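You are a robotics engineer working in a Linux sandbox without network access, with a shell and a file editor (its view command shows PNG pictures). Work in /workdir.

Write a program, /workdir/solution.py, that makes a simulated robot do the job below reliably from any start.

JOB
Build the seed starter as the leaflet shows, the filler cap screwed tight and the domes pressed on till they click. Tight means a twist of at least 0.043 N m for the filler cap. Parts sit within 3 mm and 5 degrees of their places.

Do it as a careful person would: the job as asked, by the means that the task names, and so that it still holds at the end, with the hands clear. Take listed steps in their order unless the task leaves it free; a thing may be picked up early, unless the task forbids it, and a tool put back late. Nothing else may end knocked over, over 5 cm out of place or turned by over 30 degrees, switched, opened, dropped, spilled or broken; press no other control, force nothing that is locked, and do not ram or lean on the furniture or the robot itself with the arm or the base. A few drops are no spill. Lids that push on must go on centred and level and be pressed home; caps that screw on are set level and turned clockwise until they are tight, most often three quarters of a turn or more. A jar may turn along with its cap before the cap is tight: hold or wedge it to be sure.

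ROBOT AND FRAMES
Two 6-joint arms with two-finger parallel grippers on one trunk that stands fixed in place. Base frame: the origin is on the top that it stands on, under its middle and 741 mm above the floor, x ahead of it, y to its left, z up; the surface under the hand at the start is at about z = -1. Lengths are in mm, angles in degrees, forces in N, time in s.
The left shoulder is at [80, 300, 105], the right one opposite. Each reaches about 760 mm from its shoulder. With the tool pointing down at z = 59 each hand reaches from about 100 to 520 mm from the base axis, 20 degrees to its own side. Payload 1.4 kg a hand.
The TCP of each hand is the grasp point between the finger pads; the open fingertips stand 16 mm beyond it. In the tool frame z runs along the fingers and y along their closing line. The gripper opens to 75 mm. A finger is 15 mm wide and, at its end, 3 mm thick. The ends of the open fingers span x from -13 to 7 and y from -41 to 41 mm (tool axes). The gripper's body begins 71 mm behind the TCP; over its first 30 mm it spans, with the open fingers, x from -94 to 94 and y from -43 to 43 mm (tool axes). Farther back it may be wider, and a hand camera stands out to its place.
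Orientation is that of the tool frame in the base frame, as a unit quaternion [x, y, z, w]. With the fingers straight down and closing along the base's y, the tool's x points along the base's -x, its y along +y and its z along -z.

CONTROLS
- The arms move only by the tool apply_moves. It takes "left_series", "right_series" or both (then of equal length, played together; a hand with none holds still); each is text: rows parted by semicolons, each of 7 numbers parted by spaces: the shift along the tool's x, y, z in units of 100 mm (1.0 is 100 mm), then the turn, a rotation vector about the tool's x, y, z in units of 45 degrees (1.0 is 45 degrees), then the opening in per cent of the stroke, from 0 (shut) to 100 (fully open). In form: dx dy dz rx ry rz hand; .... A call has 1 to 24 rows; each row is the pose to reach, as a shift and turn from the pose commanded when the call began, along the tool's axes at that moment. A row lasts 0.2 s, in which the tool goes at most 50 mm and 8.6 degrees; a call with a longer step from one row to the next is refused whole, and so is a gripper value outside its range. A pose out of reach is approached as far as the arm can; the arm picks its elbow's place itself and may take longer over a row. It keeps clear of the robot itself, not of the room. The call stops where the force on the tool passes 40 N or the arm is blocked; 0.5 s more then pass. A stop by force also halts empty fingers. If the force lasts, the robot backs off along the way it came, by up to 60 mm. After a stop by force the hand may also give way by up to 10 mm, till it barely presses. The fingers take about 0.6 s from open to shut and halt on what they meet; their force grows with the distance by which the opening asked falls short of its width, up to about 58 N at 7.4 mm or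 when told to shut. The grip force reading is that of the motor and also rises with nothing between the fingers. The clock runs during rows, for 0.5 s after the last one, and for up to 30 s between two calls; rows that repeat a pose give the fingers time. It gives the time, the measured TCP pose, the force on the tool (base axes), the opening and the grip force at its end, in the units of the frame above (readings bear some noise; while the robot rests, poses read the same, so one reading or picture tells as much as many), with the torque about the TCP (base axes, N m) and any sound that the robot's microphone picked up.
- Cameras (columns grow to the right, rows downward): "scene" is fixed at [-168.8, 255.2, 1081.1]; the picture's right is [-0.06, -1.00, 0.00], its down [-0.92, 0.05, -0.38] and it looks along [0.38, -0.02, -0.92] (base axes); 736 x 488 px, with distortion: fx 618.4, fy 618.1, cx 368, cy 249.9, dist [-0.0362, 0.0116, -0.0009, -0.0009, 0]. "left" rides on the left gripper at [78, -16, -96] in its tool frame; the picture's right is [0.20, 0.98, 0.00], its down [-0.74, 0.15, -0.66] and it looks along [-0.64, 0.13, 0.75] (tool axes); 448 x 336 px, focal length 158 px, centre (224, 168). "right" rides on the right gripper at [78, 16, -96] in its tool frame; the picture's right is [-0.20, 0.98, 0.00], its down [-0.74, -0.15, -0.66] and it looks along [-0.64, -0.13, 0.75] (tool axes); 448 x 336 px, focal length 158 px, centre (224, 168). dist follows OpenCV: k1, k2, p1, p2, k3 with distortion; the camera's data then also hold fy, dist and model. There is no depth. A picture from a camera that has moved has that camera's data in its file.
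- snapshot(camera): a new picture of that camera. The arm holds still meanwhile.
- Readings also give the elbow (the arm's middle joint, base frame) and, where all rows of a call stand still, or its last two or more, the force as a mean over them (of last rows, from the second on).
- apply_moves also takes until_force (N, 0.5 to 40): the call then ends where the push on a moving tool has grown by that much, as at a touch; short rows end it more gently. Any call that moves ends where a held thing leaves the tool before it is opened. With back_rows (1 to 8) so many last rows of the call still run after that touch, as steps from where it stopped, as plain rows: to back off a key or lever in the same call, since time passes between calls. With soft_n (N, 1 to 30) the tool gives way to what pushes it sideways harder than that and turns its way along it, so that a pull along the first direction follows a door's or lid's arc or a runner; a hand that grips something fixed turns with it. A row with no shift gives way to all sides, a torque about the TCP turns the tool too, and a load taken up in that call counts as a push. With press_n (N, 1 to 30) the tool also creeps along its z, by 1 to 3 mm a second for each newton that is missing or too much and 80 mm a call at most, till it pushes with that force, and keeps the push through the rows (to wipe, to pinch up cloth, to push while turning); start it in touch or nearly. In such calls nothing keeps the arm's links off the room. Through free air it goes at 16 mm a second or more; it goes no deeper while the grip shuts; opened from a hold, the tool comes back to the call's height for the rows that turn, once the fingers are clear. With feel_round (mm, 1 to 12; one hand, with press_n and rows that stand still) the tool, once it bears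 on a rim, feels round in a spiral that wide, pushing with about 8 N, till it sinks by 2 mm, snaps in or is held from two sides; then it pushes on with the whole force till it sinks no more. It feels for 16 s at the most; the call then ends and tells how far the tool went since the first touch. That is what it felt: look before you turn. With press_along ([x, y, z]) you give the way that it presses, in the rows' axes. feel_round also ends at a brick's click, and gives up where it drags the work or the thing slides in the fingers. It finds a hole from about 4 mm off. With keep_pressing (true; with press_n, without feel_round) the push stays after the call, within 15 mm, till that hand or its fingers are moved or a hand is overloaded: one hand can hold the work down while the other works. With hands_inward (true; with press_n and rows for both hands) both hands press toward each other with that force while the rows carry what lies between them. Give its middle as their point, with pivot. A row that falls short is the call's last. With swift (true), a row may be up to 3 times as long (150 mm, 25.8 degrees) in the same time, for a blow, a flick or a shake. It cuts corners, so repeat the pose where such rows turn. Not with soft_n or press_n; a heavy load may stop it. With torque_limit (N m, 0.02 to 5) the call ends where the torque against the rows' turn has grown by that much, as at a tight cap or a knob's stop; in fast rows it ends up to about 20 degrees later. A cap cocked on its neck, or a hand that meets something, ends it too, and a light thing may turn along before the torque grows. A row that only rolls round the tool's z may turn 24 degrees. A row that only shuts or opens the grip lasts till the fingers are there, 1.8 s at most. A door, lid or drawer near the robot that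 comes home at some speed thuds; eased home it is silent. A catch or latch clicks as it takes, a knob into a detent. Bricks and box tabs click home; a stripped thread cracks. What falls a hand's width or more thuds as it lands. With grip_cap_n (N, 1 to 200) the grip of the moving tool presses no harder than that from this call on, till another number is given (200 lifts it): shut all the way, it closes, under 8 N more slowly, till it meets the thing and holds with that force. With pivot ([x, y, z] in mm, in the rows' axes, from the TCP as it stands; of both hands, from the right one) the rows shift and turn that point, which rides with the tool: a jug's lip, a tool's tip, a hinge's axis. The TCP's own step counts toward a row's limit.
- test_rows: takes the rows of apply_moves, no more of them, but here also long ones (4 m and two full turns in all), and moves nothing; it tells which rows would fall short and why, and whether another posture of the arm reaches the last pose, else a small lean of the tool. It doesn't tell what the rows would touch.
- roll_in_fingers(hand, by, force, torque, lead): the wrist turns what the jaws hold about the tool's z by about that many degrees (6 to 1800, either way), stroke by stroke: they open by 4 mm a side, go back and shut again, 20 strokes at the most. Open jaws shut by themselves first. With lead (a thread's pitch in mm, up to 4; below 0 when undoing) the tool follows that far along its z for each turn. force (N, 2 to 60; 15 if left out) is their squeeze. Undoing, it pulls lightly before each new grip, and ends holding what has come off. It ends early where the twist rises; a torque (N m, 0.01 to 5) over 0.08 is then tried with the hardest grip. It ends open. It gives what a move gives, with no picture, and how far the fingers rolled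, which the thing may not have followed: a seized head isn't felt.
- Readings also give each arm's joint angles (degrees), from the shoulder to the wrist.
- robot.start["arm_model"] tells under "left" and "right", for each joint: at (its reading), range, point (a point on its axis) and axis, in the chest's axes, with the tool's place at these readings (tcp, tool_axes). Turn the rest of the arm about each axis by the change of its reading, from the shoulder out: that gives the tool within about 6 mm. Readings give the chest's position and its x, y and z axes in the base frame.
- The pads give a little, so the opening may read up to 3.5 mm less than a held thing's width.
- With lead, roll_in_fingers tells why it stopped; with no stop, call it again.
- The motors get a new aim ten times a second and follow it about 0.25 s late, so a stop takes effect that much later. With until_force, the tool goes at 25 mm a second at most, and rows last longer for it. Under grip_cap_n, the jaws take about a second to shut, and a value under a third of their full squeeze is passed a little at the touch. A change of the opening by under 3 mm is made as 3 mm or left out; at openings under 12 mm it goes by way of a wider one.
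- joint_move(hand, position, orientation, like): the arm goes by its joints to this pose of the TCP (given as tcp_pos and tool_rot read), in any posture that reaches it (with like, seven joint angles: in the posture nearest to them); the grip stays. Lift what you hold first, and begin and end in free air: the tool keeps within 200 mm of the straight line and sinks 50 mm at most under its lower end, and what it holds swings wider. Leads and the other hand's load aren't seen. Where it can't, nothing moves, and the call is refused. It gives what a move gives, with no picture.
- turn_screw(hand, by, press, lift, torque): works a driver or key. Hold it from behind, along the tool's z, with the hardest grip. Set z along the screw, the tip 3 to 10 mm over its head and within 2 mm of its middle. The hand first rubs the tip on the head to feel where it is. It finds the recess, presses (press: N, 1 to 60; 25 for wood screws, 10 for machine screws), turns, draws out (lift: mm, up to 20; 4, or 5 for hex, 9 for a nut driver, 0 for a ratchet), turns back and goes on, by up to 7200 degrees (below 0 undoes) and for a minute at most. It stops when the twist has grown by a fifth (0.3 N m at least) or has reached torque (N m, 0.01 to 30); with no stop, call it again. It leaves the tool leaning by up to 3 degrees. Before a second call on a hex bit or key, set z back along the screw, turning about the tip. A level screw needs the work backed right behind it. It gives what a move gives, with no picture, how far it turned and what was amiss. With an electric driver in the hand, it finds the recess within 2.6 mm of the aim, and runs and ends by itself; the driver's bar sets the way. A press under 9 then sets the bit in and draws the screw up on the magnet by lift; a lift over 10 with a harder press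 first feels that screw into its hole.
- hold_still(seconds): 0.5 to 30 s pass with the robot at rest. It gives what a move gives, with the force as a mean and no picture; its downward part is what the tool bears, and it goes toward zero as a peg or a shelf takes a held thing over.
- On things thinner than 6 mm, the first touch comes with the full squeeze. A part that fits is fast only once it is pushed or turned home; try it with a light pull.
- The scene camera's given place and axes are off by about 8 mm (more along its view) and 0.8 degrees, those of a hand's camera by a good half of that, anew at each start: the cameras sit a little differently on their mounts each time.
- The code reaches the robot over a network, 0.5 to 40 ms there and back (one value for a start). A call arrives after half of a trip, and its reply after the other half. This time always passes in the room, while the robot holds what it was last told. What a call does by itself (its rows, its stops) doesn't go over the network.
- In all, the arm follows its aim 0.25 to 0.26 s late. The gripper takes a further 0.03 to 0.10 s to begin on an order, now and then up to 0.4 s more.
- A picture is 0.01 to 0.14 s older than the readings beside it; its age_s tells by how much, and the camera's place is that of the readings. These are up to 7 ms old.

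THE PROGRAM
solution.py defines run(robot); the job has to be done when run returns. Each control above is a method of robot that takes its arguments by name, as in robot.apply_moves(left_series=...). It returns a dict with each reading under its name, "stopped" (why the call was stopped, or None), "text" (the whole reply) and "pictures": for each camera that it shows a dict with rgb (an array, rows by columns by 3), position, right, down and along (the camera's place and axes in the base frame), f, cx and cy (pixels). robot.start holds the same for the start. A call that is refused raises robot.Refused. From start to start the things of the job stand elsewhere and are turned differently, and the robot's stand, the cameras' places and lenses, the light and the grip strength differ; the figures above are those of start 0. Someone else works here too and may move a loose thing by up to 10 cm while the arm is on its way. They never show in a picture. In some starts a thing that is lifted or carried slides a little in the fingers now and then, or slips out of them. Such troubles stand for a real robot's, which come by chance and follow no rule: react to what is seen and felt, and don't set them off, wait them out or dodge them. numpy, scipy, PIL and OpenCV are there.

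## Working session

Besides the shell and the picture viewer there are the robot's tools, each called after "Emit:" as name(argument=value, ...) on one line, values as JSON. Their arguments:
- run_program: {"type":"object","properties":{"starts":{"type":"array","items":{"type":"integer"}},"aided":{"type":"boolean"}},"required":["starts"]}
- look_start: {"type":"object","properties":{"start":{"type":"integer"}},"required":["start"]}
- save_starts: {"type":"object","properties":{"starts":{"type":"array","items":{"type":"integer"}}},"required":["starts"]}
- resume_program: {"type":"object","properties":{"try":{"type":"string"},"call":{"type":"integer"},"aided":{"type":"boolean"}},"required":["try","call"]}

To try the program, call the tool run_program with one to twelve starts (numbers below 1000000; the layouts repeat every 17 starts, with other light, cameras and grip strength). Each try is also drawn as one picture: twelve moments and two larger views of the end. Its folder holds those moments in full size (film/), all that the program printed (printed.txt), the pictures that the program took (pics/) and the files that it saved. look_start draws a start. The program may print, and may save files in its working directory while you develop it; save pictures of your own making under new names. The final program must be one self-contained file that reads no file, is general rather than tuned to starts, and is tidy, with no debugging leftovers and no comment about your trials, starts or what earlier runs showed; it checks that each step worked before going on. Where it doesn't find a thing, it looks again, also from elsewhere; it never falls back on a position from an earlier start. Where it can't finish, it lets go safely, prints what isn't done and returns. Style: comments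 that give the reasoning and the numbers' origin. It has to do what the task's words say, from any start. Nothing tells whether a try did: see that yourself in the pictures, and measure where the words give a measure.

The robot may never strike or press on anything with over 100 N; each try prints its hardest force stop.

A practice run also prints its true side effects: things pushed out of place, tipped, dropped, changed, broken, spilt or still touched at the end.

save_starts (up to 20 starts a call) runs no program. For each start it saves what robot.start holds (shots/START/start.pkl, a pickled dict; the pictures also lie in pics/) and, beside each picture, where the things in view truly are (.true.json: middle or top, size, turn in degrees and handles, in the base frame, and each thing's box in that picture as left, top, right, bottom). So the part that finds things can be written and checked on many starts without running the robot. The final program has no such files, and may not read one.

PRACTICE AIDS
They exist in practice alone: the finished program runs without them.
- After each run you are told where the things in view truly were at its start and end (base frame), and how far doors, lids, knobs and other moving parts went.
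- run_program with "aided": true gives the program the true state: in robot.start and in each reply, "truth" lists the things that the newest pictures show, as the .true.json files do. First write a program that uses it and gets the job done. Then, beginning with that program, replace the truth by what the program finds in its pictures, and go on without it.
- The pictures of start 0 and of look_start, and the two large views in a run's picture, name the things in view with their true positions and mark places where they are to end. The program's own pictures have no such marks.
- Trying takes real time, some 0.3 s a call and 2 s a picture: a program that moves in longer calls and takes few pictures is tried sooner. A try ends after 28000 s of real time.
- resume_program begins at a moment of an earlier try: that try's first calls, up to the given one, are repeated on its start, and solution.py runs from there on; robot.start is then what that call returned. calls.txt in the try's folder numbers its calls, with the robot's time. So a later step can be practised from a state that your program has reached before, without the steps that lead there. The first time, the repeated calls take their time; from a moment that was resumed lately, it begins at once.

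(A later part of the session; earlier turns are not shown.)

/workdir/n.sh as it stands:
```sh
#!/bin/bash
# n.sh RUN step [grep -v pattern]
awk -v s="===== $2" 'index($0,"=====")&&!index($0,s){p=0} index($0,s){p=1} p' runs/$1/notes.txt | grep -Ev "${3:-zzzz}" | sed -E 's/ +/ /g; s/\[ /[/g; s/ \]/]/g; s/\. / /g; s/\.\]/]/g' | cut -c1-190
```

```bash
cd /workdir && wc -l src/*.py && cat src/g_job.py
```

```text
   226 src/a_geom.py
   128 src/b_kit.py
   162 src/c_arm.py
   656 src/d_see.py
   217 src/e_move.py
   288 src/f_hand.py
   315 src/g_job.py
   116 src/z_dev.py
  2108 total
# ---------------------------------------------------------------- the job

HOVER = 7.0  # mm over a mouth while aiming: corrections with a run-up dip by up to 5 mm
PROBE = 5.0  # mm by which a part is first let into its mouth; if it lands on the rim, that is under 10 N
# For each kind: how far over its seat it enters the mouth, how far in it is
# let go or pressed on, and the play (mm and degrees of turn) within which it is aimed.
Fit = namedtuple("Fit", "depth lowered play twist")
FITS = {
    "pump": Fit(7.9, 7.9, 0.6, 1.0),
    "deck": Fit(7.8, 7.8, 0.5, 0.25),
    "cap": Fit(12.7, 8.3, 0.5, 5),
    "basket": Fit(40.4, 40.4, 2.0, 5),
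    "pellet": Fit(51.4, 41, 1.5, 5),
    "dome": Fit(6.3, 2.7, 0.5, 5),
    "mast": Fit(43.1, 43.1, 1.2, 1.2),
    "lamp": Fit(24, 24, 1.2, 1.2),
}
# Where a part is tried next if it has landed on the rim, in mm along the line
# of sight, along which the camera judges worst, and across it.
RETRIES = [(0, 0), (0, 0), (0.8, 0), (-0.8, 0), (0, 0.6), (0, -0.6), (1.7, 0), (-1.7, 0)]
# How a part that has jammed half way is rocked, in degrees about the tank's x and y.
ROCKING = [(0, 0), (-3, 0), (3, 0), (0, 2.5), (0, -2.5), (-5, 0), (0, 0)]
# Where the TCP goes for a first picture of the whole kit, and where next if that shows too little.
OUTLOOKS = [(250, 340, 160), (230, 420, 170), (230, 250, 170)]
# Views that between them show the whole board: the hand's spot on it, heading and tilt.
VIEWS = [((0, -100, 140), 70, 0), ((130, -90, 125), 10, 20), ((190, -90, 110), -70, 0),
         ((40, -90, 120), -90, 0), ((-130, -110, 115), -30, 15), ((-200, -110, 105), 50, 0)]
# Rise of the wrist's torque (N m) that shows a tight cap: the 0.043 asked for,
# and more than the 0.04 by which the joints' friction wavers.
TIGHT = 0.1
TRIES = 6  # at each step


class Builder(Handler):
    """Goes through the leaflet's steps."""

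    def survey(self):
        """Find the board, then look over it from all sides. That places the parts and calibrates arm and camera."""
        self.arm.retake(self.arm.solve(raised(self.arm.tool(self.arm.q), 20)))
        for outlook in OUTLOOKS:
            self.world = world = World(self.arm)
            self.follow([self.reach(pose(outlook, DOWN))])
            # The board lies crosswise within this arm's reach; the search covers all that is left to chance by that.
            world.put(world.board, None, pose((345, 375, 0), rz(-90)), spread((25, 50, 0.01), (0.01, 0.01, 5)))
            if world.look(first=True) > 0.7:
                break
        else:
            raise Trouble("the kit is nowhere to be seen")
        for view in VIEWS:
            self.travel(world.where(world.board) @ hand_pose(*view), 30)
            world.look()

    def nose(self):
        """The point of the held part that goes in first, in tool axes."""
        return carry(self.held.place, LAMP_SLEEVE * self.world.scale * (self.held.kind == "lamp"))

    def nose_off(self, goal):
        """How far the held part's nose is from where it would be at a tool pose."""
        return carry(self.world.tool(), self.nose()) - carry(goal, self.nose())

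    def leaning(self, goal, degrees, pivot=(0, 0, 0), shift=(0, 0, 0)):
        """A tool pose, leant about a point (from the held part's nose) and shifted, all in the tank's axes."""
        axes = self.world.where(self.world.parts["tank"])[:3, :3]
        about = pose(carry(goal, self.nose()) + axes @ pivot, axes)
        return about @ pose(shift, turn(np.radians([*degrees, 0]))) @ inv(about) @ goal

    def probe(self, goal, fit):
        """Aim the held part from just over a mouth, then let it down. goal gives the tool's pose as last seen."""
        self.glide(raised(goal(), HOVER))
        for _ in range(2 if fit.play < 1 else 1):
            self.look()
            self.settle(goal(), self.nose(), fit.play, 2.5, (1.5, 1.5, fit.twist), short=HOVER)
        self.dip(self.nose_off(goal())[2] + PROBE, self.nose())

    def hook(self, goal, fit):
        """Start a square end where the mouth cannot be seen closely enough: leant so that
        one corner leads, it lands 4 mm to the safe side, slides till it catches and straightens up."""
        axes = self.world.where(self.world.parts["tank"])[:3, :3]
        side = 1 if self.held.kind == "lamp" else -1  # the sleeve goes over its mate, the mast into it
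        corner, lean = side * np.array([10.3, 6.3, 0]) * self.world.scale, side * np.array([-12, 8])
        # The mast's top gives by some millimetres, as the mast is loose in its socket.
        give = np.array([-1, -2, 0]) * (side > 0)

        def tell(what):  # dev
            c = carry(inv(goal()), carry(goal(), self.nose()) + axes @ corner)  # dev
            note(what, axes.T @ (carry(self.world.tool(), c) - carry(goal(), c)), axes.T @ d6(offset(self.world.tool(), goal()))[3:], self.arm.force)  # dev

        self.probe(lambda: self.leaning(goal(), lean, corner, (4, 3.5, -2) + give / 2), fit)
        tell('touch')  # dev
        slide = (axes @ (give - 3.5) - self.nose_off(goal())) * (1, 1, 0)
        self.push(axes @ (-1, -1, -1.5), self.nose(), slide, rows=8)
        tell('slid')  # dev
        self.glide(self.leaning(goal(), lean / 2, corner, (-1, -1, -10) + give), step=3, free=False)
        tell('half')  # dev
        self.glide(raised(goal(), -12), step=3, free=False)
        tell('upright')  # dev

    def work_in(self, goal, rocking):
        """Lean on the held part, rocking it if need be, till it is at the goal. 6 N cannot tip the tank."""
        for k, degrees in enumerate(rocking):
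            if k:
                lead = max(self.nose_off(goal)[2] - 8, -2)
                self.glide(self.leaning(goal, degrees, shift=lead * Z), step=3, free=False)
            self.push(-6 * Z, self.nose())
            note('pushed', self.nose_off(goal)[2], self.arm.force)  # dev
            if self.nose_off(goal)[2] < 2.5:
                break
        if any(degrees):
            self.glide(raised(goal, -3), step=3, free=False)

    def insert(self, part, parent, seat):
        """Lower the held part into its mouth, trying again where it lands on the rim."""
        world, fit = self.world, FITS[part.kind]
        square = part.kind in ("mast", "lamp")

        def at(height):
            return raised(world.where(parent) @ seat, fit.depth * world.scale + height) @ inv(part.place)

        self.travel(at(22))
        if part.kind != "lamp":
            self.look_at(world.parts["tank"])
        for along, across in RETRIES:
            sideways = world.tool()[:3, 1]
            aside = pose((along * np.cross(sideways, Z) + across * sideways) * (2 if square else 1))
            (self.hook if square else self.probe)(lambda: aside @ at(0), fit)
            self.look()
            note('probe', self.nose_off(at(0))[2], self.arm.force)  # dev
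            if self.nose_off(at(0))[2] < 2.3 - min(PROBE, fit.lowered):  # 2.3 mm is what the arm's give may account for
                break
            self.dip(-HOVER, self.nose())
        else:
            raise Trouble(f"the {part.name} does not go in")
        down = at(-fit.lowered * world.scale)
        if fit.lowered > 15:
            self.glide(raised(down, -1), step=4, free=False)
        if self.nose_off(down)[2] > -1 and not square:
            self.dip(self.nose_off(down)[2] + 3, self.nose())
        note('lowered', self.nose_off(down)[2], self.arm.force)  # dev
        if square or self.nose_off(down)[2] > 1.5:
            self.work_in(down, ROCKING if square else ROCKING[:1])
        if not -6 < self.nose_off(down)[2] < 3:
            raise Trouble(f"the {part.name} does not come to rest at its depth")

    def press(self, point, most):
        """Push down through a point of the tool, harder and harder. Returns whether there has been a click."""
        for force in range(10, most + 1, 5):
            if "snap" not in self.arm.sounds:
                self.push(-force * Z, point)
                note('press', force, self.arm.force)  # dev
        return "snap" in self.arm.sounds

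    def click_on(self, dome, basket, seat):
        """Press the held dome home. The fingers may land on the basket first; then press on its top instead."""
        world, tip = self.world, np.array([4, 0, FINGERTIP])
        if self.press(self.nose(), 25):
            return self.let_go(basket, seat)
        self.let_go(basket, raised(seat, FITS["dome"].depth - FITS["dome"].lowered))
        self.fingers(0)
        self.look_at(dome)
        top = pose(world.spot(dome, dome.box[1] * Z)[:3, 3], world.tool()[:3, :3]) @ pose(-tip)
        self.glide(raised(top, HOVER))
        self.settle(top, tip, 1.5, 2.5, 3, short=HOVER)
        self.dip(HOVER + 3, tip)
        if not self.press(tip, 35):
            raise Trouble(f"the {dome.name} has not clicked")
        world.put(dome, basket, seat, spread(0.3, 0.1))
        self.glide(backed(world.tool(), 20), free=False)
        self.open_by(60)

    def swing(self, cap, hold, degrees, sink=0):
        """Turn the hand about the cap's axis, clockwise from above, and return its pose.
        hold is the tool's pose on the cap, but for that turn."""
        axis, q, path = self.world.where(cap), self.world.joints(), []
        now = yaw_of(inv(axis) @ self.world.tool() @ inv(hold))
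        for t in np.linspace(0, 1, 2 + int(abs(degrees) / 6))[1:]:
            q = self.reach(axis @ pose(-t * sink * Z, rz(now - t * degrees)) @ hold, q)
            path.append(q)
        self.follow(path, free=False)
        return axis @ pose(R=rz(now - degrees)) @ hold

    def screw(self, cap, deck, seat):
        """Turn the cap stroke by stroke until it is down on its seat and holds against the fingers.
        The wrist rolls from 70 to about -75 degrees in each stroke, well inside its range."""
        world = self.world
        width, hold, twists = 2 * cap.box[1, 0] * world.scale, hand_pose(16 * Z) @ pose(2 * X), []
        if self.held:
            own_hold = inv(cap.place)
            world.put(cap, deck, raised(seat, FITS["cap"].depth - FITS["cap"].lowered), spread((0.3, 0.3, 1), 0.1))
            self.swing(cap, own_hold, self.arm.q[5] + 90, 2)
            self.relax()
            self.open_by(12)
        else:
            height = (world.where(cap) - world.where(deck) @ seat)[2, 3]
            world.put(cap, deck, raised(seat, height), spread((0.3, 0.3, 1), 0.1))
            self.arm.opening = width + 12
            self.travel(backed(world.where(cap) @ hold))
            self.look()
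            self.glide(world.where(cap) @ hold)
        for _ in range(10):
            self.swing(cap, hold, self.arm.q[5] - 70)
            self.look()
            self.settle(self.swing(cap, hold, 4), across=1.0, height=2, degrees=(1.5, 1.5, 5), tries=5)
            self.shut_on(cap, width)
            stiff = False
            while self.arm.q[5] > -60 and not stiff:
                self.swing(cap, hold, 35, 1)
                twists.append(self.arm.moment[2])
                stiff = twists[-1] - min(np.median(twists), 0.09) > TIGHT  # turning freely, the wrist reads up to 0.09
                note('turn', self.arm.q[5], (inv(world.tool()) @ world.where(cap))[:3, 3], self.arm.force, self.arm.moment * 100, self.arm.gap)  # dev
            self.relax()
            self.open_by(12)
            world.loosen(cap, spread((0.01, 0.01, 1.5), 0.01))
            self.look_at(cap)
            height = cap.place[2, 3] - seat[2, 3]
            note('cap', cap.place[:3, 3] / world.scale, tilt_of(cap.place), stiff)  # dev
            if stiff and height < 1:
                return self.glide(backed(world.tool()), free=False)
        raise Trouble("the cap does not get tight")

    def sits(self, part, parent, seat):
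        """Whether a part is in its place. The deck is judged by its ends, as one alone may rest on the rim. For
        the cap and the domes, the twist and the click say more than a picture, so it is enough that they are near."""
        world = self.world
        T, goal = world.where(part), world.where(parent) @ seat
        marks = (part.box.mean(0) + np.outer((-120, 120), X) * (part.kind == "deck")) * world.scale
        off = norm(carry(T, marks) - carry(goal, marks)).max()
        note('sits', part.edge_match, float(off), float(tilt_of(inv(goal) @ T))) if off < 20 else 0  # dev
        if part.kind in ("cap", "dome"):
            return off < 7 and (part.kind == "cap" or "snap" in self.arm.sounds)
        return off < 3 and tilt_of(inv(goal) @ T) < 5

    def fit(self, name, parent, spot, again):
        """One try at a step of the leaflet, from whatever state the last try has left."""
        world = self.world
        part, parent = world.parts[name], world.parts[parent]
        fit, seat = FITS[part.kind], pose(np.array(spot) * world.scale)
        for thing in world.parts.values():
            needed = thing in [part] + parent.chain()
            if thing.lost and needed or not thing.lost and thing.missed > 1 and thing.parent is world.board:
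                self.find(thing)
            if thing.lost and needed:
                raise Trouble(f"the {thing.name} is nowhere to be seen")
        if self.held or not self.sits(part, parent, seat):
            if again and not self.held:
                self.inspect(world.parts["tank"])
            goal = raised(world.where(parent) @ seat, (fit.depth - fit.lowered) * world.scale + 2)
            turned = seat @ inv(goal) @ self.fetch(part, goal)
            self.insert(part, parent, turned)
            if part.kind == "dome":
                self.click_on(part, parent, turned)
            elif part.kind != "cap":
                self.let_go(parent, turned)
        if part.kind == "cap":
            return self.screw(part, parent, seat)
        self.look_at(part)
        if part.edge_match < 0.6:
            self.inspect(part)
        if not self.sits(part, parent, seat):
            raise Trouble(f"the {part.name} does not sit in its place")

    def back_off(self, trouble, put_down):
        """After a trouble, get the hand into free air."""
        world, part = self.world, self.held
        if part and isinstance(trouble, Slipped):
            T = inv(world.where(world.board)) @ world.where(part)
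            world.put(part, world.board, pose(T[:3, 3] * (1, 1, 0), rz(yaw_of(T))), NUDGE)
            part.lost = True
        if self.held:
            self.glide(raised(world.tool(), FITS[part.kind].depth + 10), free=False)
            if put_down:
                self.set_down()
        else:
            self.open_by(10)
            self.glide(backed(world.tool()), free=False)

    def recover(self, trouble, put_down):
        """Back off; that may meet with a trouble of its own."""
        for _ in range(3):
            try:
                return self.back_off(trouble, put_down)
            except Trouble as further:
                note('further', further)  # dev
                trouble = further

    def do(self, name, parent, spot):
        """Try a step until it is done, and return whether it is. After every second failure the part is set down
        and taken anew: the lamp head, which blinds the camera, after each; the mast, which hardly stands, at the end."""
        self.arm.sounds = ""
        for attempt in range(1, TRIES + 1):
            try:
                self.fit(name, parent, spot, attempt > 1)
                return True
            except Trouble as trouble:
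                print(f"{name}: {trouble}")
                note(f"{name}: {trouble}")  # dev
                self.recover(trouble, attempt % {"lamp": 1, "mast": TRIES}.get(name, 2) == 0)
        return False

    def withdraw(self):
        """Take the hand to the side of the board that leaves it more room."""
        sides = [self.world.where(self.world.board) @ hand_pose((x, -110, 150)) for x in (-260, 260)]
        self.travel(sides[self.clearance(sides, self.extent()).argmax()])


def run(robot):
    builder = Builder(robot)
    left = list(STEPS)
    try:
        builder.survey()
        while left and builder.do(*left[0]):
            left.pop(0)
        builder.withdraw()
    except Trouble as trouble:
        print(trouble)
    print("Not fitted: " + ", ".join(step[0] for step in left) if left else "The seed starter is built.")
```

```bash
cd /workdir && ./n.sh 027_start52 mast 'guess|settle' | cut -c1-220 | sed -n 120,400p | grep -v -E 'touch|slid|half|upright' | head -120; cat src/z_dev.py
```

```text
[545] look#135 0.87 mast:39/0.83/0.50 | err [3.5 1.4 3.9] true 423 435 176 tilt 2 yaw -90
[545] probe 3.82 [-4.5 -1.1 2.3]
[548] look#136 0.87 mast:38/0.80/0.50 | err [3 1.6 3.5] true 406 440 178 tilt 14 yaw -91
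[553] look#137 0.86 mast:38/0.81/0.50 | err [2 0.6 3.7] true 425 433 176 tilt 3 yaw -90
[553] probe 3.63 [-6.2 -1.7 0.3]
[556] look#138 0.87 mast:39/0.80/0.50 | err [1.4 1.8 3.4] true 410 440 177 tilt 15 yaw -91
[561] look#139 0.88 mast:32/0.85/0.50 | err [2.7 1.3 3.9] true 425 432 161 tilt 1 yaw -90
[561] probe -11.25 [-4.9 -1.4 -5.6]
[562] lowered 26.40 [0.6 -0.3 9.9]
[563] pushed 25.83 [-0.8 -0.9 7.2]
[565] pushed 21.33 [1.9 0.9 12.2]
[567] pushed 5.10 [2.9 0 1.2]
[569] pushed 3.81 [0 0.5 7.9]
[571] pushed 3.47 [-0.5 -1 7.3]
[573] pushed 4.00 [-1.5 -0.8 6.7]
[575] pushed 3.26 [-0.7 -0.3 6.8]
[575] mast: the mast does not come to rest at its depth
[576] ===== mast call 576
[578] look#140 0.87 mast:41/0.83/0.50 | err [3 0.9 3.2] true 426 432 195 tilt 0 yaw -90
[578] at deck 77.59 0.99 0.76
[580] look#141 0.86 mast:41/0.84/0.50 | err [2.2 1.6 3.3] true 407 440 178 tilt 15 yaw -91
[585] look#142 0.87 mast:32/0.84/0.50 | err [1.4 1.3 3] true 424 432 165 tilt 2 yaw -90
[585] probe -8.16 [-5.8 -0.9 -3.3]
[586] lowered 29.49 [0.8 2.3 11]
[587] pushed 28.96 [0.5 0.1 8.2]
[589] pushed 23.81 [1.9 0.4 11.5]
[591] pushed 19.59 [1.6 0.5 8.2]
[593] pushed 15.95 [2.6 2 11.9]
[595] pushed 12.57 [-0.3 -1.8 6.6]
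[597] pushed 12.07 [0.8 -0.2 6.9]
[599] pushed 4.17 [1.7 -0.9 2.7]
[599] mast: the mast does not come to rest at its depth
[600] ===== mast call 600
[602] look#143 0.88 mast:41/0.84/0.50 | err [3.2 0.6 2.5] true 425 433 195 tilt 1 yaw -90
[602] at deck 77.78 0.99 0.76
[604] look#144 0.87 mast:41/0.85/0.50 | err [2 0.6 2.3] true 407 441 178 tilt 15 yaw -91
[609] look#145 0.88 mast:32/0.84/0.50 | err [1.9 0.3 2.7] true 424 432 165 tilt 2 yaw -91
[609] probe -8.42 [-4.9 -1.3 -3.2]
[610] lowered 26.85 [0.3 0 10.8]
[611] pushed 26.22 [0.8 0.4 6.4]
[613] pushed 21.83 [0.8 1.1 8.6]
[615] pushed 17.97 [1.5 -0.2 7.8]
[617] pushed 17.43 [0.3 1.4 7.1]
[619] pushed 15.33 [-0.3 -1.5 6.6]
[621] pushed 15.31 [1.4 0.5 10.9]
[623] pushed 2.69 [1.3 0.8 5.4]
[627] look#146 0.89 yellow basket:24/0.86/0.35 | err [-0.3 0.8 0.2] true 427 431 134 tilt 0 yaw -90
[627] at mast 43.14 0.84 0.50
[627] sits 0.84 0.66 0.02


# ---- development only
import pickle, time, traceback, zlib
np.set_printoptions(precision=1, suppress=True, linewidth=200)
LOG = []
NOTES = []
def note(*a):
    NOTES.append(f"[{len(LOG)}] " + " ".join(f"{x:.2f}" if isinstance(x, float) else str(x) for x in a))
def say(*a):
    note(*a); print(NOTES[-1])
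def d6(d): return np.r_[d[:3], np.degrees(d[3:])]
class Recorder:
    def __init__(s, r):
        s.r = r; s.start = r.start; s.Refused = r.Refused
    def __getattr__(s, name):
        def call(**kw):
            o = getattr(s.r, name)(**kw)
            LOG.append(dict(name=name, kw=kw, o=o))
            extra = {k: v for k, v in o.items() if not k.startswith(('left_', 'right_', 'chest', 'left joints', 'right joints')) and k not in ('text', 'truth', 'pictures', 'clock', 'taken') and v is not None}
            if extra and name != 'test_rows': note('EXTRA', name, extra)
            return o
        return call
_look, _put, _loosen = World.look, World.put, World.loosen
FOCUS, EVENTS, INSIDE, KNOWN = [None], [], [0], {}
def _dev_put(w, part, parent, place, doubt):
    if not INSIDE[0] and LOG: EVENTS.append(('put', part.name, getattr(parent, 'name', parent), place.copy(), doubt))
    _put(w, part, parent, place, doubt)
def _dev_loosen(w, part, doubt):
    if not INSIDE[0] and LOG: EVENTS.append(('loosen', part.name, doubt))
    _loosen(w, part, doubt)
World.put, World.loosen = _dev_put, _dev_loosen
def _dev_look(w, *a, **k):
    aim = w.arm.aim.copy(); lost = [n for n, p in w.parts.items() if p.lost]
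    INSIDE[0] = 1; m = _look(w, *a, **k); INSIDE[0] = 0
    LOG[-1].update(events=EVENTS[:], watched=[p.name for p in a], kw=k, focus=FOCUS[0], lost=lost); EVENTS.clear()
    lay = w.layout(); e, o = w.expected_edges(lay); parts = list(lay)
    n = sum(x['name'] == 'snapshot' for x in LOG)
    LOG[-1].update(aim=aim, px=w.view.project(e[:, 0])[0].astype('f4'), camera=w.view.camera, scale=w.scale, tool=w.tool(), hidden=np.packbits(w.view.hidden),
                   state=np.array([0 if not p.seen else 2 if p.in_hand else 1 for p in parts] + [3])[o].astype('u1'), poses={p.name: T for p, T in lay.items()})
    bad = [f'{p.name}:{p.shown:.0f}/{p.edge_match:.2f}/{p.colour_match:.2f}' for p in parts[1:] if p.shown >= 20 and (not p.seen or p.in_hand)]
    tr = LOG[-1]['o'].get('truth'); more = []
    if tr:
        tr = tr['things'] if isinstance(tr, dict) else tr
        def true(p):
            if p not in lay: return None
            c = carry(lay[p], p.box.mean(0) * w.scale) - w.errors[38] * Z
            if p.kind == 'deck': c[2] -= 3.9
            key = {'lamp': 'head'}.get(p.kind, p.kind)
            t = min((t for t in tr if t['name'].endswith(key) and 'centre' in t), key=lambda t: norm(t['centre'] - c), default=None)
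            return t and (c - t['centre'], t)
        KNOWN.update({t['name']: t for t in tr if t['name'].endswith('tank')}); tr = tr + list(KNOWN.values())
        ref = true(w.parts['tank']); p = w.parts.get(FOCUS[0])
        if p in lay and true(p):
            e, t = true(p); more = ['| err', e - (ref[0] if ref else 0), 'true', *[int(v) for v in t['centre']], 'tilt', t['tilt'], 'yaw', int(t['yaw'])]
    note(f'look#{n}', float(m), *bad, *more)
    return m
World.look = _dev_look
_settle = Mover.settle
def _dev_settle(m, goal, point=(0, 0, 0), *a, **k):
    n = len(LOG); f = lambda: d6(offset(goal @ pose(point), m.world.tool() @ pose(point))); d0 = f()
    ok = _settle(m, goal, point, *a, **k)
    note('settle', ok, len(LOG) - n, d0, '->', f())
    return ok
Mover.settle = _dev_settle
STATES = {}
def _state(b):
    w, a = b.world, b.arm
    return pickle.dumps(dict(
        arm={k: v for k, v in vars(a).items() if k != 'robot'},
        world={k: v for k, v in vars(w).items() if k not in ('arm', 'board', 'parts', 'view')},
        job={k: v for k, v in vars(b).items() if k not in ('arm', 'world', 'memo')},
        parts={n: ({k: v for k, v in vars(p).items() if k not in ('palette', 'solids', 'parent', 'box', 'points')}, getattr(p.parent, 'name', p.parent), {k: v for k, v in vars(p.palette).items() if k in ('own', 'other')}) for n, p in w.parts.items()}))
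def _restore(b, blob):
    s = pickle.loads(blob); w = b.world
    vars(b.arm).update(s['arm']); vars(w).update(s['world']); vars(b).update(s['job'])
    for n, (v, parent, pal) in s['parts'].items():
        p = w.parts[n]; vars(p).update(v); p.parent = w.parts.get(parent, parent); vars(p.palette).update(pal)
if 'Builder' in globals():
    _survey, _fit = Builder.survey, Builder.fit
    def _dev_survey(b):
        if RESUME: _restore(b, zlib.decompress(SAVED[1][RESUME[1]][1])); b.skip = True
        else: _survey(b)
    def _dev_fit(b, name, *a):
        if RESUME and name == RESUME[1]: b.skip = False
        if getattr(b, 'skip', False) or (ONLY and not any(o in name for o in ONLY)): return
        if name not in STATES: STATES[name] = (BASE + len(LOG), zlib.compress(_state(b)))
        FOCUS[0] = name; note('=====', name, 'call', BASE + len(LOG))
        return _fit(b, name, *a)
    Builder.survey, Builder.fit = _dev_survey, _dev_fit
_insert, _follow = Builder.insert, Mover.follow
def _dev_insert(b, part, *a):
    b.drop = DROP.pop(part.name, None)
    if b.drop == 'any': b.drop = abs(b.arm.q[0] * 1000) % 1 * 0.7 + 0.1; say('dropping', part.name, b.drop)
    return _insert(b, part, *a)
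def _dev_follow(b, path, *a, **k):
    share, b.drop = getattr(b, 'drop', None), None
    if share is None: return _follow(b, path, *a, **k)
    _follow(b, path[:int(share * len(path)) + 1]); b.open_by(12); b.fingers(0)
    raise Slipped('let fall for practice')
Builder.insert, Mover.follow = _dev_insert, _dev_follow
_do = Builder.do
Builder.do = lambda b, *a: _do(b, *a) or bool(ONLY)
_run = run
def run(robot):
    global SAVED, BASE
    t = time.time(); r = Recorder(robot); BASE = 0
    if RESUME:
        SAVED = pickle.load(open(f'/workdir/runs/{RESUME[0]}/state.pkl', 'rb')); r.start = SAVED[0]; BASE = SAVED[1][RESUME[1]][0]
    try: _run(r)
    except Exception: say(' | '.join(l.strip().replace('File "solution.py", ', '') for l in traceback.format_exc().split('\n') if l[:4] != '    ' and '_dev' not in l)[-500:])
    finally:
        print(len(LOG), 'calls', sum(x['name'] == 'snapshot' for x in LOG), 'pics', round(time.time() - t), 's', 'cpu', round(time.process_time()))
        if type(robot).__name__ != 'Offline':
            pickle.dump((r.start, LOG), open('log.pkl', 'wb')); open('notes.txt', 'w').write('\n'.join(NOTES) + '\n')
            pickle.dump((r.start, STATES), open('state.pkl', 'wb'))
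```

```bash
cd /workdir && cat src/f_hand.py src/e_move.py
```

```text
# ---------------------------------------------------------------- taking and setting

ANY_WAY = range(-180, 180, 15)
FINGERTIP = 16.3  # mm beyond the TCP
STANDOFF = 40.0  # the hand comes and goes along its fingers, over this distance

# The squeeze (N) for each kind of part: light for peat and thin plastic, hard for what is held far from its middle.
SQUEEZE = {"pump": 25, "deck": 45, "cap": 12, "basket": 12, "pellet": 5, "dome": 16, "mast": 50, "lamp": 50}
# The ways to take a part, best first: its width there, the spot for the
# fingertips, headings and tilts. Tall parts need a tilt, as the wrist cannot
# point straight down so high up. The deck is held by the web between two holes.
GRIPS = {
    "pump": [(12.8, (0, 0, 38), ANY_WAY, (0, 10, 20))],
    "deck": [(25.5, (x, y, 4), (heading,), (0, 8, 16)) for y, heading in ((-2.5, 0), (2.5, 180)) for x in (5, -57)],
    "cap": [(35, (0, 0, 3), ANY_WAY, (0,))],
    "basket": [(50, (0, 0, 42), ANY_WAY, (0, 10, 20))],
    "pellet": [(28.3, (0, 0, 44), ANY_WAY, (10, 20, 0, 30))],
    "dome": [(49, (0, 0, 6), ANY_WAY, (0, 10, 20))],
    "mast": [(20, (0, 0, 130), (0, 180), (28, 34))],
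    "lamp": [(29, LAMP_SLEEVE + 4 * Z, (0,), (38,))],
}
# Grips that serve to turn a part round or to stand it up; here the fingers aim at the spot. The
# hand's tilts before and after share the quarter turn, which keeps it off the board in both.
ANY_TILT = range(-142, 143, 8)
SPARE_GRIPS = {
    "pump": [(12.8, (0, 0, 48), ANY_WAY, range(-110, 111, 8))],
    "deck": [(26, (NECK_X, 0, 22), ANY_WAY, (0, 15, -15))],
    "cap": [(35, (0, 0, 10), ANY_WAY, (-20, 0, 20))],
    "basket": [(50, (0, 0, 44), ANY_WAY, ANY_TILT)],
    "pellet": [(28.3, (0, 0, 44), ANY_WAY, ANY_TILT)],
    "dome": [(49, (0, 0, 12), ANY_WAY, (-20, 0, 20))],
    "mast": [(20, (0, 0, 146), (0, 180), ANY_TILT), (12, (0, 0, 146), (-90, 90), ANY_TILT)],
    "lamp": [(38.6, (x, -29.6, 11), (-90, 90), (0, 12)) for x in (-32, 32)]
            + [(29, LAMP_SLEEVE + 16 * Z, (0, 180), (-20, 0, 20))],
}
Grip = namedtuple("Grip", "tool width")  # the tool's pose in the part's axes, and the part's width there


def backed(T, mm=STANDOFF):
    return T @ pose(-mm * Z)


class Handler(Mover):
    """Finds parts, chooses grips, takes parts and sets them down."""

    def __init__(self, robot):
        super().__init__(robot)
        self.memo = {}  # grips and comforts, kept during one choice
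        self.stopover = None  # where the held part goes first, if it is only held for turning it round
        self.failed = []  # tool poses at which a grip has failed; the next try prefers another

    def spares_foot(self, T):
        """The camera's middle has to stay 95 mm from the axis of the arm's foot; this is what is left over."""
        return norm(carry(T, MOUNT[:3, 3])[:2] - self.arm.points[0, :2]) - 95

    def comfort(self, T, opening, part, rise=15):
        """How well the hand can work on a part in this pose and up to rise mm above it: -inf if not at all."""
        if T[2, 2] > -0.45 or abs(T[2, 1]) > 0.45:  # the fingers point down and close about level
            return -np.inf
        key = (*T.round(2).ravel(), opening)
        if key not in self.memo:
            self.memo[key] = -np.inf
            clear = self.clearance([T, raised(T, 8), backed(T)], hand_points(opening), self.world.family(part))
            foot = min(self.spares_foot(T), self.spares_foot(backed(T)))
            if clear.min() > 0.5 and foot > 0 and self.room(q := self.solve(T)) > 2:
                room = min(self.room(q), self.room(self.solve(raised(T, rise), q)))
                if room > -3 and self.reach(backed(T), q, strict=False) is not None:
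                    failures = sum(norm(offset(T, tried) * (1, 1, 1, 20, 20, 20)) < 10 for tried in self.failed)
                    self.memo[key] = (min(*clear[1:], 9) + 0.5 * min(room, 12) + 0.3 * min(foot, 20)
                                      - 0.02 * abs(q[5]) - 5 * failures)
        return self.memo[key]

    def best_turn(self, part, goal, grip):
        """Of the turns that leave a part looking the same at its goal, the handiest: its comfort and the goal so turned."""
        turned = [goal @ pose(R=rz(angle)) for angle in range(0, 360, SYMMETRY[part.kind] or 15)]
        return max([(self.comfort(T @ grip.tool, grip.width + 8, part, 5), T) for T in turned], key=first_item)

    def grips(self, part, spare):
        """The grips for a part, each after what it costs for not being the first choice."""
        scale = self.world.scale
        for i, (width, spot, headings, tilts) in enumerate(GRIPS[part.kind]):
            for (k, tilt), heading in product(enumerate(tilts), headings):
                yield 3 * i + k, Grip(hand_pose(np.array(spot) * scale + FINGERTIP * Z, heading, tilt), width * scale)
        for i, (width, spot, headings, tilts) in enumerate(SPARE_GRIPS[part.kind] if spare else ()):
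            for heading, tilt, depth in product(headings, tilts, (8, 13)):
                yield i + depth - 7, Grip(backed(hand_pose(np.array(spot) * scale, heading, tilt), depth), width * scale)

    def best_grip(self, part, source, goal, spare=False):
        """The grip that best takes a part from the source to the goal (None if none does), after its merit."""
        if (part, spare) not in self.memo:
            self.memo[part, spare] = list(self.grips(part, spare))
        best = -np.inf, None
        for cost, grip in self.memo[part, spare]:
            merit = self.comfort(source @ grip.tool, grip.width + 14, part) - cost
            if merit > -np.inf:
                best = max(best, (merit + self.best_turn(part, goal, grip)[0], grip), key=first_item)
        return best

    def free_spots(self, part, turns):
        """Poses on the board, with any of the turns, in which a part has room all round."""
        world, spots = self.world, []
        step = 40 if norm(part.box[1, :2]) > 50 else 80
        points = part.points * world.scale
        for x, y, R in product(range(-250, 120, step), range(-160, 0, 3 * step // 4), turns):
            place = world.resting(part, np.array((x, y, 0)) * world.scale, R)
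            overhang = world.board.solids[0].distance(carry(place, points) * (1, 1, 0) / world.scale).max()
            spot = world.where(world.board) @ place
            if overhang < 25 and self.clearance([raised(spot, 15)], points, [part])[0] > 14:
                spots.append(spot)
        return spots

    def views_of(self, point):
        """Hand poses that show a spot from different sides, in the part of the picture that the fingers leave free."""
        bearing = np.degrees(np.arctan2(*(point - self.arm.points[0])[1::-1]))
        views, points = [], self.extent()
        for heading, tilt in ((0, 0), (60, 0), (-60, 0), (0, 22), (100, 0), (-100, 0)):
            for distance in (120, 170, 220):
                T = backed(hand_pose(point, bearing - 90 + heading, tilt), distance)
                if self.spares_foot(T) > 0 and self.reach(T, strict=False) is not None and self.clearance([T], points)[0] > 20:
                    views.append(T)
                    break
        return views

    def find(self, part):
        """Look for a part where it was last, then round about, until two views agree on how it lies."""
        world = self.world
        likely = [Sighting(part.parent, part.place, False)]
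        likely += [Sighting(world.board, pose(np.array(spot[:3]) * world.scale, rz(spot[3])), True)
                   for _, kind, _, spot in PACKING if kind == part.kind]
        likely += [Sighting(world.parts[parent], pose(np.array(seat) * world.scale), False) for name, parent, seat in STEPS
                   if world.parts[name].kind == part.kind]
        last = world.spot(part, part.box.mean(0))[:3, 3] * (1, 1, 0)
        spots = [last + way for way in (0, -130 * X, 140 * Y, -140 * Y, 110 * X)]
        spots += [world.spot(world.board, (x, -70, 0))[:3, 3] for x in (-220, 0, 220)]
        part.lost = True
        if not self.held:
            self.arm.opening = STROKE
        sighted = []
        for spot in spots:
            spot[2] = world.floor(spot + 120 * Z, world.standing())[0]
            views, latest = self.views_of(spot)[:2], []
            for _ in range(5):
                if not views:
                    break
                self.travel(views.pop(0))
                world.look()
                sighting = world.seek(part, likely + latest)
                if sighting is None:
                    continue
                T, eye = world.where(sighting.parent) @ sighting.place, world.view.camera[:3, 3]
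                marks = carry(T, (part.box.mean(0) + [0 * Z, 30 * Z]) * world.scale)
                note('sighted', sighting.parent.name, marks[0], int(tilt_of(sighting.place)), int(yaw_of(sighting.place)), sighting.flat)  # dev
                if any(norm(marks - earlier).max() < 7 and norm(eye - other_eye) > 30 for earlier, other_eye in sighted):
                    slack = spread((2, 2, 0.3), (0.3, 0.3, 2)) if sighting.flat else spread(2, 3)
                    world.put(part, sighting.parent, sighting.place, slack)
                    world.absorb()
                    return
                sighted.append((marks, eye))
                latest = [sighting]
                views = [T for T in self.views_of(marks[0]) if norm(carry(T, MOUNT[:3, 3]) - eye) > 40][:1] + views

    def look(self):
        """Look at the work. The lamp head, when held, hides all but scraps of it, which would mislead."""
        self.world.look(self.world.parts["tank"], hand_only=self.held is self.world.parts["lamp"])

    def look_at(self, part):
        """Take a look, and make sure that a part is where it was, going by what shows best of it and all it carries."""
        world = self.world
        world.look(part)
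        witness = max(world.family(part), key=lambda p: p.shown)
        note('at', witness.name, witness.shown, witness.edge_match, float(witness.colour_match))  # dev
        moved = not witness.seen
        if part.seen and witness.edge_match < 0.65 and part.parent is world.board and part.kind in ("tank", "deck", "lamp"):
            # Slid along itself, a long part still fits most of its old edges.
            rival = world.seek(part, [Sighting(part.parent, part.place, True)])
            moved = rival and norm(offset(world.where(rival.parent) @ rival.place, world.where(part))[:3]) > 10
        if moved:
            part.lost = True
            raise Trouble(f"the {part.name} is not where it was")

    def inspect(self, part):
        """Look at a part from two sides, since one view tells little of what lies along its line of sight."""
        self.arm.opening = STROKE
        views = self.views_of(self.world.spot(part, part.box.mean(0))[:3, 3])
        for view in views[:3][-2:]:
            self.travel(view)
            self.look_at(part)

    def shut_on(self, part, width):
        self.fingers(0, grip_cap_n=SQUEEZE[part.kind])
        # The pads give by up to 3.5 mm.
        if not -4.5 < self.arm.gap - width < 2.5:
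            raise Trouble(f"the fingers have closed to {self.arm.gap:.0f} mm, not {width:.0f} mm")
        self.arm.least_gap = self.arm.gap - 5

    def open_by(self, mm):
        self.arm.least_gap = -np.inf
        self.fingers(self.arm.gap + mm)

    def take(self, part, grip):
        """Grip a part, lift it free and see how it sits in the hand."""
        world = self.world
        self.failed.append(world.where(part) @ grip.tool)  # until it has worked
        self.arm.opening = grip.width + 14
        self.travel(backed(world.where(part) @ grip.tool))
        self.look_at(part)
        self.glide(backed(world.where(part) @ grip.tool, 20))
        self.look_at(part)
        self.settle(backed(world.where(part) @ grip.tool, 20), across=2, height=3, degrees=2, tries=2)
        self.glide(world.where(part) @ grip.tool, free=False)
        self.settle(world.where(part) @ grip.tool, across=1.2, height=1.5, tries=3)
        place = inv(world.tool()) @ world.where(part)
        self.shut_on(part, grip.width)
        self.failed.pop()
        self.arm.sounds = ""
        # The closing fingers centre the part between them.
        place[1, 3] -= carry(place, grip.tool[:3, 3])[1]
        world.put(part, HAND, place, spread((1.2, 0.3, 0.5), (0.3, 0.4, 1.5), -place[:3, 3]))
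        # The baskets' rack and the mast's holder are up to 42 mm deep.
        self.glide(raised(world.tool(), 52 if part.kind in ("basket", "mast") else 28), free=False)
        self.look()

    def let_go(self, parent, place):
        """Leave the held part at a place on its new parent, and draw the hand back."""
        self.relax()
        self.world.put(self.held, parent, place, spread((0.6, 0.6, 0.2), (0.1, 0.1, 0.3)))
        self.open_by(9)
        self.glide(backed(self.world.tool()), free=False)

    def own_grip(self):
        return Grip(inv(self.held.place), self.arm.gap)

    def set_down(self):
        """Set the held part down at its stopover or, if it has none, upright on the handiest free spot."""
        world, part = self.world, self.held
        self.memo.clear()
        spots = self.free_spots(part, [rz(0), rz(35)]) if self.stopover is None else [self.stopover]
        if not spots:
            raise Trouble(f"there is no room to set the {part.name} down")
        spot = max([self.best_turn(part, T, self.own_grip()) for T in spots], key=first_item)[1]
        self.travel(raised(spot, 15) @ inv(part.place))
        self.look()
        self.glide(raised(spot, -3) @ inv(part.place), step=4, free=False)
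        landed = nudged(spot, offset(world.where(part), spot) * (1, 1, 0, 0, 0, 1))
        self.let_go(world.board, inv(world.where(world.board)) @ landed)

    def grip_for(self, part, source, goal):
        """The grip for fitting a part, after its merit. The mast cannot be stood up first, so any grip has to do."""
        best = self.best_grip(part, source, goal)
        return self.best_grip(part, source, goal, True) if part.kind == "mast" and not best[1] else best

    def way_round(self, part, goal):
        """A grip for moving a part, and a free spot where it is turned so that it can be taken the way its
        goal needs. If it has fallen over and cannot be stood up from there, it is laid down so that it can."""
        all_round = range(0, 360, 45)
        upright = [rz(a) for a in {"deck": [0], "lamp": (-15, 10, 35), "pump": all_round, "mast": []}.get(part.kind, [0])]
        lying = [rz(a) @ rx(90) for a in all_round if part.box[1, 2] > 50]
        best = (-np.inf,)
        for turns in (upright, lying):
            for spot in self.free_spots(part, turns):
                if turns is upright or part.kind == "mast":
                    onward = self.grip_for(part, spot, goal)[0]
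                else:
                    onward = max(self.best_grip(part, spot, pose(spot[:3, 3] * (1, 1, 0), spot[:3, :3] @ rx(-90) @ R), True)[0]
                                 for R in upright)
                if onward > best[0] + 0.3:
                    merit, grip = self.best_grip(part, self.world.where(part), spot, True)
                    best = max(best, (min(merit + 5, onward), grip, spot), key=first_item)
            if best[0] > -np.inf:
                note('turn round', best[0], best[2][:2, 3], yaw_of(best[2]), tilt_of(best[2]), best[1].tool[:3, 3], 180 - tilt_of(best[1].tool))  # dev
                return best[1:]
        part.lost = True  # it may not lie as it seemed to
        raise Trouble(f"there is no way to take the {part.name}")

    def fetch(self, part, goal):
        """Have a part in the hand in such a way that it can be brought to the goal. Returns the goal's handiest turn."""
        for _ in range(4):
            if self.held and self.stopover is not None:
                self.set_down()
            self.memo.clear()
            if self.held:
                return self.best_turn(part, goal, self.own_grip())[1]
            merit, grip = self.grip_for(part, self.world.where(part), goal)
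            note('grip', merit, self.solve(self.world.where(part) @ grip.tool)) if grip else 0  # dev
            grip, self.stopover = (grip, None) if merit > -np.inf else self.way_round(part, goal)
            self.take(part, grip)
            note('in hand', d6(offset(inv(part.place), grip.tool)), self.arm.gap)  # dev
        raise Trouble(f"the {part.name} does not stay as it is set down")
# ---------------------------------------------------------------- moving about

DOWN = np.diag([-1.0, 1, -1])
SHOULDER, ELBOW = 1, 2
TUCKED = (-15, 105, 70, 90)  # the four middle joints with the hand drawn in and raised
# From small steps of each joint in free air: the least that it moves once it
# slips, and the scatter of where it then stops (degrees).
LEAST_STEP = np.array([0.3, 0.35, 0.7, 0.2, 0.2, 0.3])
SCATTER = np.array([0.12, 0.2, 0.25, 0.12, 0.08, 0.15])


def hand_pose(point, heading=0, tilt=0):
    """A tool pose in a part's axes. At heading 0 the fingers close along x and the
    camera is in front; tilt swings the fingertips from straight down toward the back."""
    return pose(point, rz(90 + heading) @ ry(-tilt) @ DOWN)


def eased(n):
    """n fractions of a way, setting off and arriving gently."""
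    return (1 - np.cos(np.pi * np.arange(1, n + 1) / n)) / 2


class Mover:
    """Moves the hand in the world's axes. Joint angles here are the true ones, not the readings."""

    def __init__(self, robot):
        self.arm = Arm(robot)
        self.world = World(self.arm)

    @property
    def held(self):
        return next((part for part in self.world.parts.values() if part.parent == HAND), None)

    def solve(self, T, seed=None):
        return self.arm.solve(inv(self.world.stand()) @ T, seed)

    def room(self, q):
        return -np.inf if q is None else self.arm.room(q - self.world.joint_error(q, 0))

    def reach(self, T, seed=None, strict=True):
        """Joint angles for a pose. High up the wrist cannot point straight down, so it may lean outward there."""
        side = unit(np.cross(T[:3, 3] - self.arm.points[0], Z))
        lean = 0
        while lean < 20 and (q := self.solve(nudged(T, np.r_[0, 0, 0, side * np.radians(lean)]), seed)) is not None:
            if self.room(q) > 1.8:
                return q
            lean += max(0.2, 0.6 * (2 - self.room(q)))
        if strict:
            raise Trouble("the pose is out of reach")
        return None

    def extent(self):
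        """Points all over the hand and what it holds, in tool axes."""
        points = hand_points(self.arm.gap)
        if self.held:
            points = np.vstack([points, carry(self.held.place, self.held.points * self.world.scale)])
        return points

    def clearance(self, tools, points, ignore=()):
        """For each tool pose, how far its points are from everything that stands about."""
        world = self.world
        P = np.concatenate([carry(T, points) for T in tools])
        on_board = carry(inv(world.where(world.board)), P)
        # The leaflet leans back behind the board. The robot's camera pole is wider at its foot, as wide as the arm's.
        leaflet = np.maximum(0.89 * (112 * world.scale + 0.51 * on_board[:, 2] - on_board[:, 1]), on_board[:, 2] - 280)
        pole = norm(P[:, :2])
        feet = np.minimum(pole - 70, norm(P[:, :2] - self.arm.points[0, :2]) - 45)
        d = np.min([leaflet, P[:, 2] + 9 * world.scale, pole - 30, np.maximum(feet, P[:, 2] - 110)], 0)
        for part in world.parts.values():  # one that is lost may well be near where it was
            if part.in_hand or part in ignore:
                continue
            local = carry(inv(world.where(part)), P) / world.scale
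            near = ((local > part.box[0] - 45) & (local < part.box[1] + 45)).all(1)
            for solid in part.solids if near.any() else ():
                d[near] = np.minimum(d[near], solid.distance(local[near]) * world.scale)
        return np.minimum(d.reshape(len(tools), -1).min(1), 40)

    def aim_for(self, q, way):
        lead = self.arm.lag(q, way)
        return q - self.world.joint_error(q, lead) + lead

    def follow(self, path, free=True, rest=2, **options):
        """Go through joint angles, one a row. A joint that need not move keeps its aim, and so stays stuck."""
        arm = self.arm
        if not arm.aim_known:
            arm.retake(arm.q)
        before, at, aim, aims = arm.q, self.world.joints(), arm.aim, []
        run = np.zeros(6)  # how far each joint has gone since it last turned back
        for q in path:
            step = np.where(np.abs(q - at) > 0.02, q - at, 0)
            run, at = np.where(step * run < 0, 0, run) + step, at + step
            aim = np.where(step != 0, self.aim_for(at, np.sign(run)), aim)
            aims.append(aim)
        arm.send(aims + [aim] * rest, **options)
        if free:
            arm.learn_lag(before, np.sign(run) * (np.abs(run) > 1.3 * LEAST_STEP))

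    def glide(self, goal, step=6.0, free=True):
        """Move the tool in a straight line, by about step mm a row."""
        start, q = self.world.tool(), self.world.joints()
        d = offset(goal, start)
        path = []
        for t in eased(3 + int(max(norm(d[:3]), 200 * norm(d[3:])) / step)):
            q = self.reach(nudged(start, t * d), q)
            path.append(q)
        self.follow(path, free)

    def lifted(self, q, degrees, joint):
        """Joint angles with the hand raised by one joint or, with none given, straight up by 5 mm a degree."""
        if joint is not None or not degrees:
            return q - degrees * (np.arange(6) == joint)
        higher = self.reach(raised(self.world.stand() @ self.arm.tool(q), 5 * degrees), q, strict=False)
        return q if higher is None else higher

    def route(self, q0, q1, margin):
        """The straight way in the joints, with the hand raised wherever something is near. None if that fails.
        The shoulder alone raises it highest, but also swings it outward, so other ways are tried next."""
        stand, points = self.world.stand(), self.extent()

        def clear(angles):
            # Height counts as well, since something may have been put in the way unseen.
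            tools = [stand @ self.arm.tool(q) for q in angles]
            return np.c_[self.clearance(tools, points), [carry(T, points)[:, 2].min() / 3 for T in tools]]

        n = 3 + int(np.abs((q1 - q0) / [2.5, 2.5, 2.5, 4, 4, 6]).max())
        line = np.linspace(q0, q1, n)
        unraised = clear(line)
        ramp = 4 * np.arange(n)[:, None]
        need = np.minimum(margin, np.minimum(unraised[0] + ramp, unraised[-1] + ramp[::-1]))
        least = need - np.clip(need / 2, 1, 8)
        for joint in (SHOULDER, None, ELBOW):
            lift, have = np.zeros(n), unraised.copy()
            while (low := np.flatnonzero((have < need).any(1))).size and lift.max() < 50:
                lift[low] += 2
                have[low] = clear([self.lifted(line[i], lift[i], joint) for i in low])
            # One smooth arch over all the humps, with a leg up to it and a leg down from it.
            for _ in range(n * n):
                lift[1:-1] = np.maximum(lift[1:-1], (lift[:-2] + lift[2:]) / 2)
            stops = [(0, up) for up in np.arange(0, lift[1] + 0.1, 2)] + list(enumerate(lift))[1:-1]
            stops += [(n - 1, up) for up in np.arange(0, lift[-2] + 0.1, 2)[::-1]]
            path = np.array([self.lifted(line[i], up, joint) for i, up in stops])
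            if (clear(path) > least[[i for i, _ in stops]]).all() and min(map(self.room, path[1:])) > 0:
                note('route by', joint) if joint != SHOULDER else 0  # dev
                return path
        return None

    def travel(self, goal, margin=22):
        """Take the hand to a pose in free air, round whatever is in the way."""
        q0, q1 = self.world.joints(), self.reach(goal)
        path = self.route(q0, q1, margin)
        if path is None:
            note('route tucked')  # dev
            # Drawn in and raised, the hand passes in front of the tallest things.
            stops = [q0, *(np.r_[q[0], TUCKED, q[5]] for q in (q0, q1)), q1]
            legs = [self.route(a, b, margin) for a, b in zip(stops, stops[1:])]
            if any(leg is None for leg in legs):
                raise Trouble("there is no free way")
            path = np.vstack(legs)
        far = np.r_[0, np.cumsum(norm(np.diff(path, axis=0) / [5, 5, 5, 6, 6, 6]) + 1e-6)]
        at = eased(3 + int(far[-1] * 1.1)) * far[-1]
        self.follow(np.array([np.interp(at, far, angles) for angles in path.T]).T)

    def settle(self, goal, point=(0, 0, 0), across=1.0, height=1.5, degrees=1.5, tries=8, short=0):
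        """Bring a point of the tool to where it is at the goal, using as few joints as will do:
        each one that moves adds its scatter. Returns whether it got within the tolerances.
        With short, it stops so much higher, on the arc along which a dip reaches the goal."""
        scaled = np.diag(1 / np.r_[across, across, height, np.radians(degrees) * np.ones(3)])
        if short:
            arc = self.arm.jacobian(self.world.joints(), point)[:, 1]
            scaled[:2, 2] = -arc[:2] / arc[2] / across
            goal = nudged(goal @ pose(point), short * arc / arc[2]) @ inv(pose(point))
        for left in range(tries, -1, -1):
            miss = scaled @ offset(goal @ pose(point), self.world.tool() @ pose(point))
            if np.abs(miss).max() < 1 or not left:
                return np.abs(miss).max() < 1
            q = self.world.joints()
            J = scaled @ self.arm.jacobian(q, point)
            options = []
            for chosen in np.indices([2] * 6).reshape(6, -1).T[1:]:
                step = np.linalg.lstsq(J * chosen, miss, rcond=None)[0] * chosen
                remains = (miss - J @ step) ** 2 + (J * J) @ (chosen * SCATTER ** 2)
                options.append(((remains ** 2).sum(), step))
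            step = min(options, key=first_item)[1]
            # A step too small to break a joint loose is taken with a run-up.
            run_up = np.sign(step) * 1.7 * LEAST_STEP * (np.abs(step) < 1.3 * LEAST_STEP)
            self.follow([q - run_up] * (3 if run_up.any() else 0) + [q + step])
            if np.abs(q + step - self.world.joints()).max() > 1.3:
                return False  # something is in the way

    def steps_for(self, shift, point, joints):
        """Steps of some joints that shift a point of the tool along as many world axes ({axis: mm}).
        The other joints stay stuck, so they add no scatter."""
        step = np.zeros(6)
        J = self.arm.jacobian(self.world.joints(), point)
        step[joints] = np.linalg.solve(J[np.ix_(list(shift), joints)], list(shift.values()))
        return step

    def dip(self, mm, point):
        """Lower a point of the tool by the shoulder alone."""
        q, step = self.world.joints(), self.steps_for({2: -mm}, point, [SHOULDER])
        self.follow([q + t * step for t in eased(5)], free=False)

    def push(self, force, point=(0, 0, 0), slide=(0, 0, 0), rows=4):
        """Lean on what the tool touches with a force (N, world axes) through a point of the tool, sliding
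        by so many mm. Each joint's spring is wound up by its share, so the hand is not driven elsewhere."""
        q, step = self.world.joints(), self.steps_for(dict(enumerate(slide)), point, [0, 1, 3])
        wound = np.degrees(self.arm.jacobian(q, point)[:3].T) @ force / 1000 / STIFFNESS
        lead = wound + self.arm.lag(q, np.where(step != 0, np.sign(step), np.clip(wound / 0.5, -1, 1)))
        aim = q + step - self.world.joint_error(q, lead) + lead
        self.arm.send([self.arm.aim + t * (aim - self.arm.aim) for t in [*eased(rows), 1]])

    def relax(self):
        self.push(np.zeros(3), rows=2)

    def fingers(self, opening, **options):
        self.arm.opening = np.clip(opening, 0, STROKE)
        self.arm.send([self.arm.aim] * 3, **options)
```

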